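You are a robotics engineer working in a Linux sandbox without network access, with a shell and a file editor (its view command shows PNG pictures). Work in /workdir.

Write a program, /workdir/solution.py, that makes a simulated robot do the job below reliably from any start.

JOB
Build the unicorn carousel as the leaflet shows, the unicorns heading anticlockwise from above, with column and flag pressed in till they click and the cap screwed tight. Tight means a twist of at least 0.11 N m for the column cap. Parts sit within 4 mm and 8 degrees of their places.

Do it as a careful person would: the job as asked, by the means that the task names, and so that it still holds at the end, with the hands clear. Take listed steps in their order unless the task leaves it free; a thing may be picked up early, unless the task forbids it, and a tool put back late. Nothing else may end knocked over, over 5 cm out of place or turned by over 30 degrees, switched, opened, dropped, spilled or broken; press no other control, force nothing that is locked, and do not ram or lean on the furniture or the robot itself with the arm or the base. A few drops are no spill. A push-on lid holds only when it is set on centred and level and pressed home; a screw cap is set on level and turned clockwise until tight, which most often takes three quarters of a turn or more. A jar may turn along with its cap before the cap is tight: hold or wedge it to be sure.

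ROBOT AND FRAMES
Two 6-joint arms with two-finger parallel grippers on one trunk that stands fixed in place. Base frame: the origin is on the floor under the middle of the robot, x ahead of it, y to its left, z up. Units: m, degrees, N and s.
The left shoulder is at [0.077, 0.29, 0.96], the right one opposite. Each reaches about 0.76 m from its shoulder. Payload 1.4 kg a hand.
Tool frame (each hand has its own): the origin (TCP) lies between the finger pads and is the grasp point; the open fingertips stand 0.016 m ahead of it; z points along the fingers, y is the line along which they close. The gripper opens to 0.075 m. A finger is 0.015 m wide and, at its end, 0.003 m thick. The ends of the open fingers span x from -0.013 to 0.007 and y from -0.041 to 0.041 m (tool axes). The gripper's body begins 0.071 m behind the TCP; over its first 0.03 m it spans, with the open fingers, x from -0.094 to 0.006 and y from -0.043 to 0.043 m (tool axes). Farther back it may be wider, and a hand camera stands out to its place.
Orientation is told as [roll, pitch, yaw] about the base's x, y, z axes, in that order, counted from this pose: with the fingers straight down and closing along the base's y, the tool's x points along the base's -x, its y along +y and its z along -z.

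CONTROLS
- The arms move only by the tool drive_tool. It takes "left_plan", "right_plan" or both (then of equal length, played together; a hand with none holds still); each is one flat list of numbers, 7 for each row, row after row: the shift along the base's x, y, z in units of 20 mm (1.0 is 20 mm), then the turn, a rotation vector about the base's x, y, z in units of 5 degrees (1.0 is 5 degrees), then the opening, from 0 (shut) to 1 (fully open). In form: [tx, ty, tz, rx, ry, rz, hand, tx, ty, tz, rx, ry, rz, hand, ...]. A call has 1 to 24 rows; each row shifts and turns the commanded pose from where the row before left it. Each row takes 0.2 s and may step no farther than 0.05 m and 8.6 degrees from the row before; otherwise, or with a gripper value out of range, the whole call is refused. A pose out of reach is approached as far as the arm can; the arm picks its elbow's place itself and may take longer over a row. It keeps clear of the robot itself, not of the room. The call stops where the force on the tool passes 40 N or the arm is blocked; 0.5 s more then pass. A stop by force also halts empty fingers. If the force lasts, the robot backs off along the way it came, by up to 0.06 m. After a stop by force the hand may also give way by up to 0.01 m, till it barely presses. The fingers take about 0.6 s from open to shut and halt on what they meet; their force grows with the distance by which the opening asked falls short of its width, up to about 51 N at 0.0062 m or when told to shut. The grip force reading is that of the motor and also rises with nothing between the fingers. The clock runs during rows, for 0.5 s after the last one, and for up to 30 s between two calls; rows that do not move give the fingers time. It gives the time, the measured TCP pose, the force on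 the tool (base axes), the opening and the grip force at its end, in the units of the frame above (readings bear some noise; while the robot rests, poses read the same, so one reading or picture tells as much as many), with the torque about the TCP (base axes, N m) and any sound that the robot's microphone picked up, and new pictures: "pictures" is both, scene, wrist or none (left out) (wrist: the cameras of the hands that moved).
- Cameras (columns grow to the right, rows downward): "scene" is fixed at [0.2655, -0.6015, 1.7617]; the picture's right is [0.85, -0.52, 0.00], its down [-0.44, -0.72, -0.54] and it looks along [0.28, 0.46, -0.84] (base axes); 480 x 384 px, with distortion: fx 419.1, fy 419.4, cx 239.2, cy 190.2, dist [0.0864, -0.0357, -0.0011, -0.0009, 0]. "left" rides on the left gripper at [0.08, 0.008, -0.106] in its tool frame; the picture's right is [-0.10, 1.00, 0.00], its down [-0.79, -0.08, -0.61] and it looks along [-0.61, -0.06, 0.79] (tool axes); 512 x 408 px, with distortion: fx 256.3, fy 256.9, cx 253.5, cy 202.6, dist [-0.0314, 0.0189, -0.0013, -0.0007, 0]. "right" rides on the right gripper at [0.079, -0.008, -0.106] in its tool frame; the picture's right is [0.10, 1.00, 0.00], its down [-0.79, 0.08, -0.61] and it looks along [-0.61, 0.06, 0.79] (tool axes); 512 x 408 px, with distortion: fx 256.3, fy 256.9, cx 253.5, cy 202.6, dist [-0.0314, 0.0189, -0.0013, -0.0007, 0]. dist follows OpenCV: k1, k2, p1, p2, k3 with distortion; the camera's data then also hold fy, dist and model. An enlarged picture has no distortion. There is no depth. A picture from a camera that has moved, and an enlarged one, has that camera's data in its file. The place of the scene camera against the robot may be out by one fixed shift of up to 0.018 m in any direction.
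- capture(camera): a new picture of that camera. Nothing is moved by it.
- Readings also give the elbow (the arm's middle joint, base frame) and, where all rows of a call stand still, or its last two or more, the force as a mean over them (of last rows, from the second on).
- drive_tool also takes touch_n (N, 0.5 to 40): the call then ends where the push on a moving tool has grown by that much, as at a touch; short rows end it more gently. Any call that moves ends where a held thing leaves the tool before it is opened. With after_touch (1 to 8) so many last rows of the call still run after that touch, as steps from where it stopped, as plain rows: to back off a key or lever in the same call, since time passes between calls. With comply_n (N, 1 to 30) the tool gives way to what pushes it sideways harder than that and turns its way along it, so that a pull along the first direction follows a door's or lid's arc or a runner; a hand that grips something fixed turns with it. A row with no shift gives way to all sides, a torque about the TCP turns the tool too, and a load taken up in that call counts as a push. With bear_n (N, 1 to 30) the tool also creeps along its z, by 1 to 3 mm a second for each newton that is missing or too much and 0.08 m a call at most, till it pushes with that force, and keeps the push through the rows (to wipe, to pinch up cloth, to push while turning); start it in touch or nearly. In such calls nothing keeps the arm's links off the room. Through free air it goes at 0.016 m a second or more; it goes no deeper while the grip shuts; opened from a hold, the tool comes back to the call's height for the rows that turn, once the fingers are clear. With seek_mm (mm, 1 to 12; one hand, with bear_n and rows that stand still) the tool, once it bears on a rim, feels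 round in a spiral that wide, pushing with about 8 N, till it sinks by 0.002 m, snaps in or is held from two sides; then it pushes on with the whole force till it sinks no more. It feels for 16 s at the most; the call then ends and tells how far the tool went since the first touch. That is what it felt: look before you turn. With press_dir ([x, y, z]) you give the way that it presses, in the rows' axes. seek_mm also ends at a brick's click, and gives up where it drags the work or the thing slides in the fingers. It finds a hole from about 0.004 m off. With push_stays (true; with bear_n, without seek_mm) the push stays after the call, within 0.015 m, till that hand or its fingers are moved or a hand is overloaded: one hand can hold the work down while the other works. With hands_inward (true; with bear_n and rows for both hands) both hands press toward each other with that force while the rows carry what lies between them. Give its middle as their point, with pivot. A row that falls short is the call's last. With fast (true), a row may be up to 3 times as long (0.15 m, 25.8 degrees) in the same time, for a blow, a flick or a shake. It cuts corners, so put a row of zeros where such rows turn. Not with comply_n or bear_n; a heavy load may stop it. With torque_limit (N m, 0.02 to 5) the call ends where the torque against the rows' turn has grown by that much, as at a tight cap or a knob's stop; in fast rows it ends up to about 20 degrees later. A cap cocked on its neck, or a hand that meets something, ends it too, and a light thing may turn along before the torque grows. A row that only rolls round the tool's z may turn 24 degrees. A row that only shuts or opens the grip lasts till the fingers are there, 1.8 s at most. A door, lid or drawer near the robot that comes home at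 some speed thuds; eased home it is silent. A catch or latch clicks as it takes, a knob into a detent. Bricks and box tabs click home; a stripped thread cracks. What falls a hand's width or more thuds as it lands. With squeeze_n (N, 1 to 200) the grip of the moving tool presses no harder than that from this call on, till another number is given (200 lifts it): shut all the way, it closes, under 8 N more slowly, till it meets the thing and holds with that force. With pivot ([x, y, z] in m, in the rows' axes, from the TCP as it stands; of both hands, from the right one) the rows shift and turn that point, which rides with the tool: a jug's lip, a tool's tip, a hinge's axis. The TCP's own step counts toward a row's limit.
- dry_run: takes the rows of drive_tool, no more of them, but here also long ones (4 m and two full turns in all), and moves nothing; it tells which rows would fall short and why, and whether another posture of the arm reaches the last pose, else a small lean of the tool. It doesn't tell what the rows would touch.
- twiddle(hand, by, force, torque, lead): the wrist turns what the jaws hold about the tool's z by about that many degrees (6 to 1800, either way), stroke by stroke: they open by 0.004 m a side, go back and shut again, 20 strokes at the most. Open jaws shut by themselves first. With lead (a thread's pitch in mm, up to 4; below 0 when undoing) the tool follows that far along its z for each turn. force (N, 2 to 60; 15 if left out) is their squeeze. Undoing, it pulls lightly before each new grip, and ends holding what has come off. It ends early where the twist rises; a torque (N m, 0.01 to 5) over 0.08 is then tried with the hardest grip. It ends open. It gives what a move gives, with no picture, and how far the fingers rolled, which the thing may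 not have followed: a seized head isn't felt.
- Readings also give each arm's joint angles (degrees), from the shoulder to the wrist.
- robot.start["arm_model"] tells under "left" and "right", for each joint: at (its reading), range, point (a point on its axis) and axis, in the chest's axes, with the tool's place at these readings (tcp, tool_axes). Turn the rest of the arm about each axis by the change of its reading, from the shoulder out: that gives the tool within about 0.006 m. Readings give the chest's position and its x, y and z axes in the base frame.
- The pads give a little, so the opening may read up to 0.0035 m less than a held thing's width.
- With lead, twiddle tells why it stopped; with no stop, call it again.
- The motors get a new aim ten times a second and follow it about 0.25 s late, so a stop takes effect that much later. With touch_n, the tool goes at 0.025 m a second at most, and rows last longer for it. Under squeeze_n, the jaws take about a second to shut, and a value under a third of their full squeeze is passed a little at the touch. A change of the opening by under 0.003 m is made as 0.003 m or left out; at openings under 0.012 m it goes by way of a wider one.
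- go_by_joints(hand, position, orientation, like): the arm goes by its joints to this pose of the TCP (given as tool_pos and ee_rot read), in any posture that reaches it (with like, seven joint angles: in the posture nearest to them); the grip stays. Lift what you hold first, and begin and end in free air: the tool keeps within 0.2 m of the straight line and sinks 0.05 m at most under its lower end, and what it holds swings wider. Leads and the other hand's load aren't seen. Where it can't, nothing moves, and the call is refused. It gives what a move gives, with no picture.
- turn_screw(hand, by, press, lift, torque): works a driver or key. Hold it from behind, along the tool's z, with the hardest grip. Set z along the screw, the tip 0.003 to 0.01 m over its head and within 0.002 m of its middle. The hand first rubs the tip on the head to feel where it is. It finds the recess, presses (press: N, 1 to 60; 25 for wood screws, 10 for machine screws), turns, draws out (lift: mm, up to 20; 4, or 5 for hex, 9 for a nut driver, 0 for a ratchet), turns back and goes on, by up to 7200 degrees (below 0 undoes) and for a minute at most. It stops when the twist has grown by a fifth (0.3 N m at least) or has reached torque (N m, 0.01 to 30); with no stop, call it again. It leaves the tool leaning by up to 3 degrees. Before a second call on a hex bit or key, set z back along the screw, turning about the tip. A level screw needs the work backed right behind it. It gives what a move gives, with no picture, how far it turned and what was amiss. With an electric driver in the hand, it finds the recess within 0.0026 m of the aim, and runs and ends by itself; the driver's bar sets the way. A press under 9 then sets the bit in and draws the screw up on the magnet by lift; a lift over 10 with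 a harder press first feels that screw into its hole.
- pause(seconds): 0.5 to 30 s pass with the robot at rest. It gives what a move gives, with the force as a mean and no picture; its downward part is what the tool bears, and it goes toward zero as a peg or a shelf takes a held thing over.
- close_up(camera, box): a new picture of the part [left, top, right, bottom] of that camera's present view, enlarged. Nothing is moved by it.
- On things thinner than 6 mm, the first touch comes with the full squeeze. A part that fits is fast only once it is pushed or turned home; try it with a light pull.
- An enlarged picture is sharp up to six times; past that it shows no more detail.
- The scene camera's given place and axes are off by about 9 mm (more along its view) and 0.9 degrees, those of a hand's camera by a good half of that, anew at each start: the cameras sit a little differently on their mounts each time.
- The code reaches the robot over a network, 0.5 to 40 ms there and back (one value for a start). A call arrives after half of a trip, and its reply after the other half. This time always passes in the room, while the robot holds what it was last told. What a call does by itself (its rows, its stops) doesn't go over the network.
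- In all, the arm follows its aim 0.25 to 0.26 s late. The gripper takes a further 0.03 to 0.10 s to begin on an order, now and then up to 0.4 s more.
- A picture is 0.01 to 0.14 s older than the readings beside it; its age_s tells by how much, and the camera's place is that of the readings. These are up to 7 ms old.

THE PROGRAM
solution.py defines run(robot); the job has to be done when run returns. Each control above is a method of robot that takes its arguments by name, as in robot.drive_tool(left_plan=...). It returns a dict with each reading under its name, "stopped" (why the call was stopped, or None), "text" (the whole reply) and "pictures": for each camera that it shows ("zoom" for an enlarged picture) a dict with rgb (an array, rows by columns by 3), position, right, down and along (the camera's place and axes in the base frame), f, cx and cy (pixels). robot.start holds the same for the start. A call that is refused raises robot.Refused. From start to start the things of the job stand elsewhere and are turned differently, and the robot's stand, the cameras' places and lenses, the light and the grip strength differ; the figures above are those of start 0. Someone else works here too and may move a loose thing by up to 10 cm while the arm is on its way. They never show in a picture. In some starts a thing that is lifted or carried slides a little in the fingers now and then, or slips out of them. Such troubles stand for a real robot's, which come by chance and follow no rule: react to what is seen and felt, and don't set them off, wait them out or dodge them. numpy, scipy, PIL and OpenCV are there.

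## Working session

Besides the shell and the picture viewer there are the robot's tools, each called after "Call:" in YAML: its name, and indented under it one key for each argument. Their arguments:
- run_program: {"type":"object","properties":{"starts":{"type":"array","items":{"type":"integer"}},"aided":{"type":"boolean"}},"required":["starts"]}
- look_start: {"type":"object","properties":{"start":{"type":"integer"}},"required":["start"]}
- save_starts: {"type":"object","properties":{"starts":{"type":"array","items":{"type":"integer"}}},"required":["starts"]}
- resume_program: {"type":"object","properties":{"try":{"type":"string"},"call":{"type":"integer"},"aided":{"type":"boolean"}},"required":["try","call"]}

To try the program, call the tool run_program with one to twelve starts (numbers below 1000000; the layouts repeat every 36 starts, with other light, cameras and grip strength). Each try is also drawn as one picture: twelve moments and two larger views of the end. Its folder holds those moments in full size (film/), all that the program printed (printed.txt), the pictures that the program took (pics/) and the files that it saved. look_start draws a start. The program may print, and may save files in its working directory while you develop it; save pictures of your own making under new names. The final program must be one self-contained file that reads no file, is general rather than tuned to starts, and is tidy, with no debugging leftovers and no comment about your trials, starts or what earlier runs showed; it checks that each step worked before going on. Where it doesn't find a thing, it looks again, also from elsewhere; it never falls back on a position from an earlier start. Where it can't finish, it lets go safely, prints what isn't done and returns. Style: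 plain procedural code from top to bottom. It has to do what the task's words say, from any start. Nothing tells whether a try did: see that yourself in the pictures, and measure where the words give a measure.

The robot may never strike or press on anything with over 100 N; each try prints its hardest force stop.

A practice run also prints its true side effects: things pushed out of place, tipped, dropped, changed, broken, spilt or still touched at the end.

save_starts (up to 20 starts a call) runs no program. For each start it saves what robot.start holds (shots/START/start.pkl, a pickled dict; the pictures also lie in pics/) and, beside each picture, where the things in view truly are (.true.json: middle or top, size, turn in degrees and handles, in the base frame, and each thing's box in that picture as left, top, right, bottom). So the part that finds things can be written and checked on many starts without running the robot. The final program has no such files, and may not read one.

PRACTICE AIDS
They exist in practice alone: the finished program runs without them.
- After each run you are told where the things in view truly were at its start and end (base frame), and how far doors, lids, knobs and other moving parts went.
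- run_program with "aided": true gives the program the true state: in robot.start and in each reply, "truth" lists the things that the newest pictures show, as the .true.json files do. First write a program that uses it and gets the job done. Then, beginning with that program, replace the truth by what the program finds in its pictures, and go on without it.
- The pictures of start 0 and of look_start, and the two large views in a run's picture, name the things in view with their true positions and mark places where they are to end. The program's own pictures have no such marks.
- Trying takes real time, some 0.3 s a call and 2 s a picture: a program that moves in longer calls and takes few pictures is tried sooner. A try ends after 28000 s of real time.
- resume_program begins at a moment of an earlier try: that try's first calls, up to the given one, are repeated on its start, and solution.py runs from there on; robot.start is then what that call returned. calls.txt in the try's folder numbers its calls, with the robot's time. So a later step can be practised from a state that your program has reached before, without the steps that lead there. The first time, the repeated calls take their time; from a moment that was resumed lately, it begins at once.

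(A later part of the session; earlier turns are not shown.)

```bash
cd /workdir; cat runs/081_start108/printed.txt | tail -30; ls runs/081_start108 runs/081_start108/pics | head -40; wc -l runs/081_start108/calls.txt
```

```text
At 831 s: the column cannot be taken.
At 1057 s: the column cannot be taken.
At 1306 s: the column cannot be taken.
At 1523 s: the column cannot be taken.
At 1777 s: the column cannot be taken.
At 2025 s: a straight move is out of reach.
At 2025 s: a straight move is out of reach.
At 2025 s: a straight move is out of reach.
At 2025 s: a straight move is out of reach.
Stopped, because a straight move is out of reach. Not done: the column, the poles, the straws, the unicorns, the canopy, the cap, screwing the cap tight, checking the unicorns' headings, the crown, the flag, checking the headings again.
runs/081_start108:
calls.txt
film
film.png
pics
printed.txt
solution.py

runs/081_start108/pics:
000_left.json
000_left.png
000_right.json
000_right.png
000_scene.json
000_scene.png
005_zoom.json
005_zoom.png
009_zoom.json
009_zoom.png
011_zoom.json
011_zoom.png
016_zoom.json
016_zoom.png
020_zoom.json
020_zoom.png
024_zoom.json
024_zoom.png
027_zoom.json
027_zoom.png
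031_zoom.json
031_zoom.png
035_zoom.json
035_zoom.png
039_zoom.json
039_zoom.png
041_zoom.json
041_zoom.png
045_zoom.json
045_zoom.png
048_zoom.json
768 runs/081_start108/calls.txt
```

View /workdir/runs/081_start108/film.png

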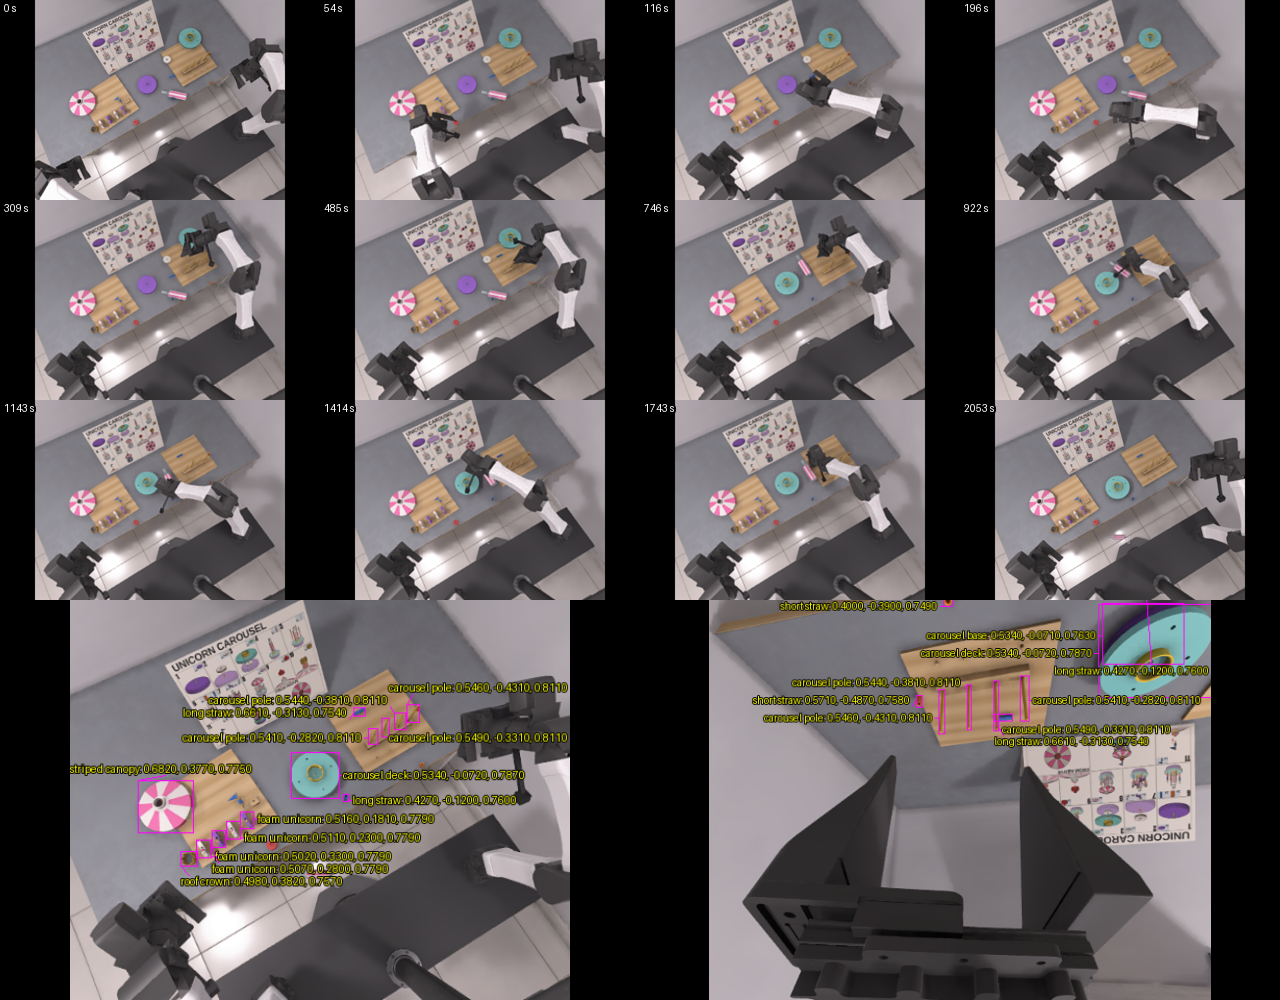

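View /workdir/runs/081_start109/film.png

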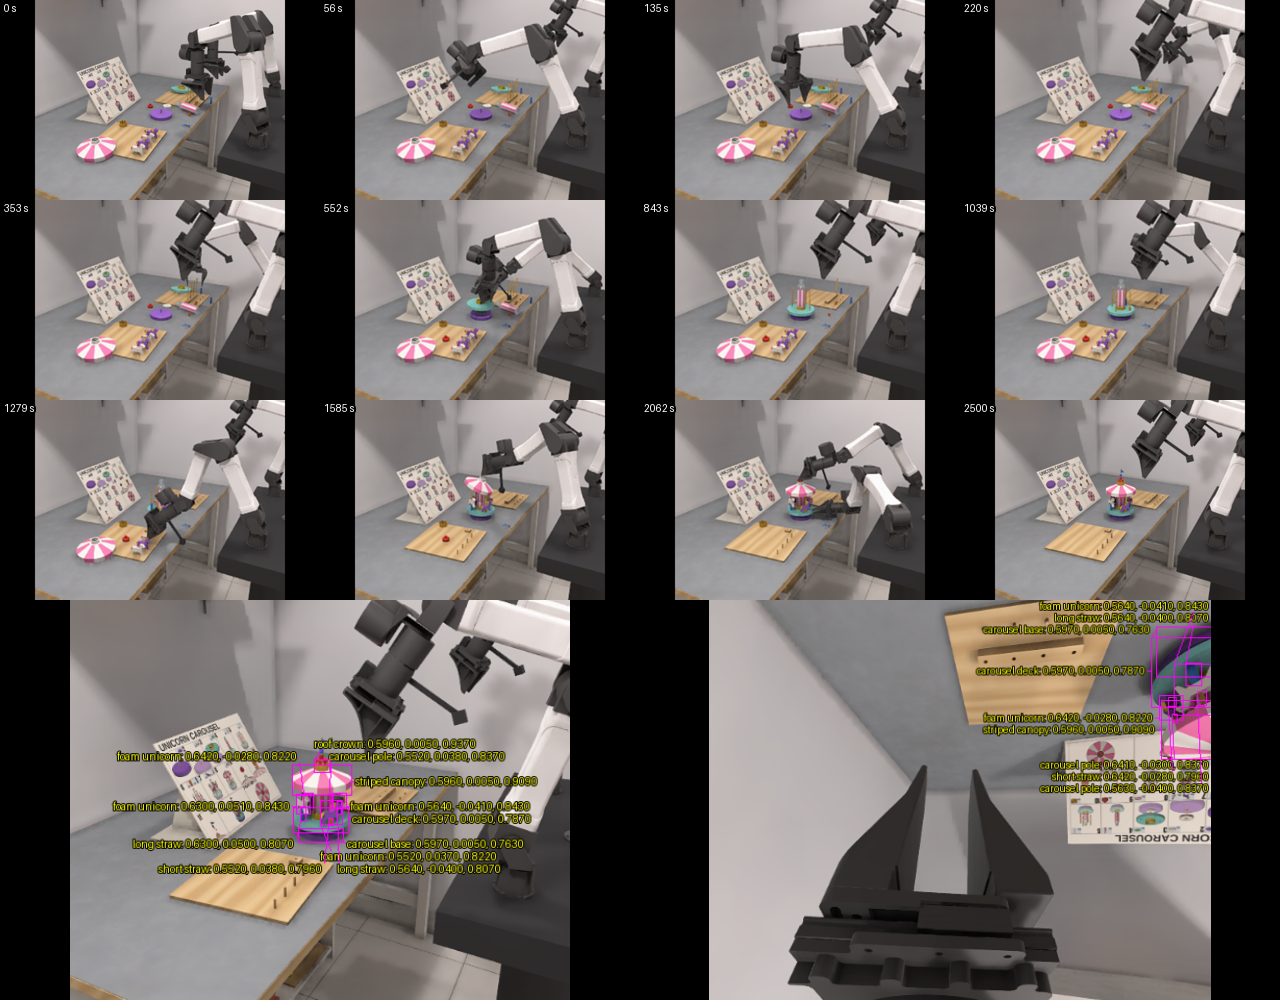

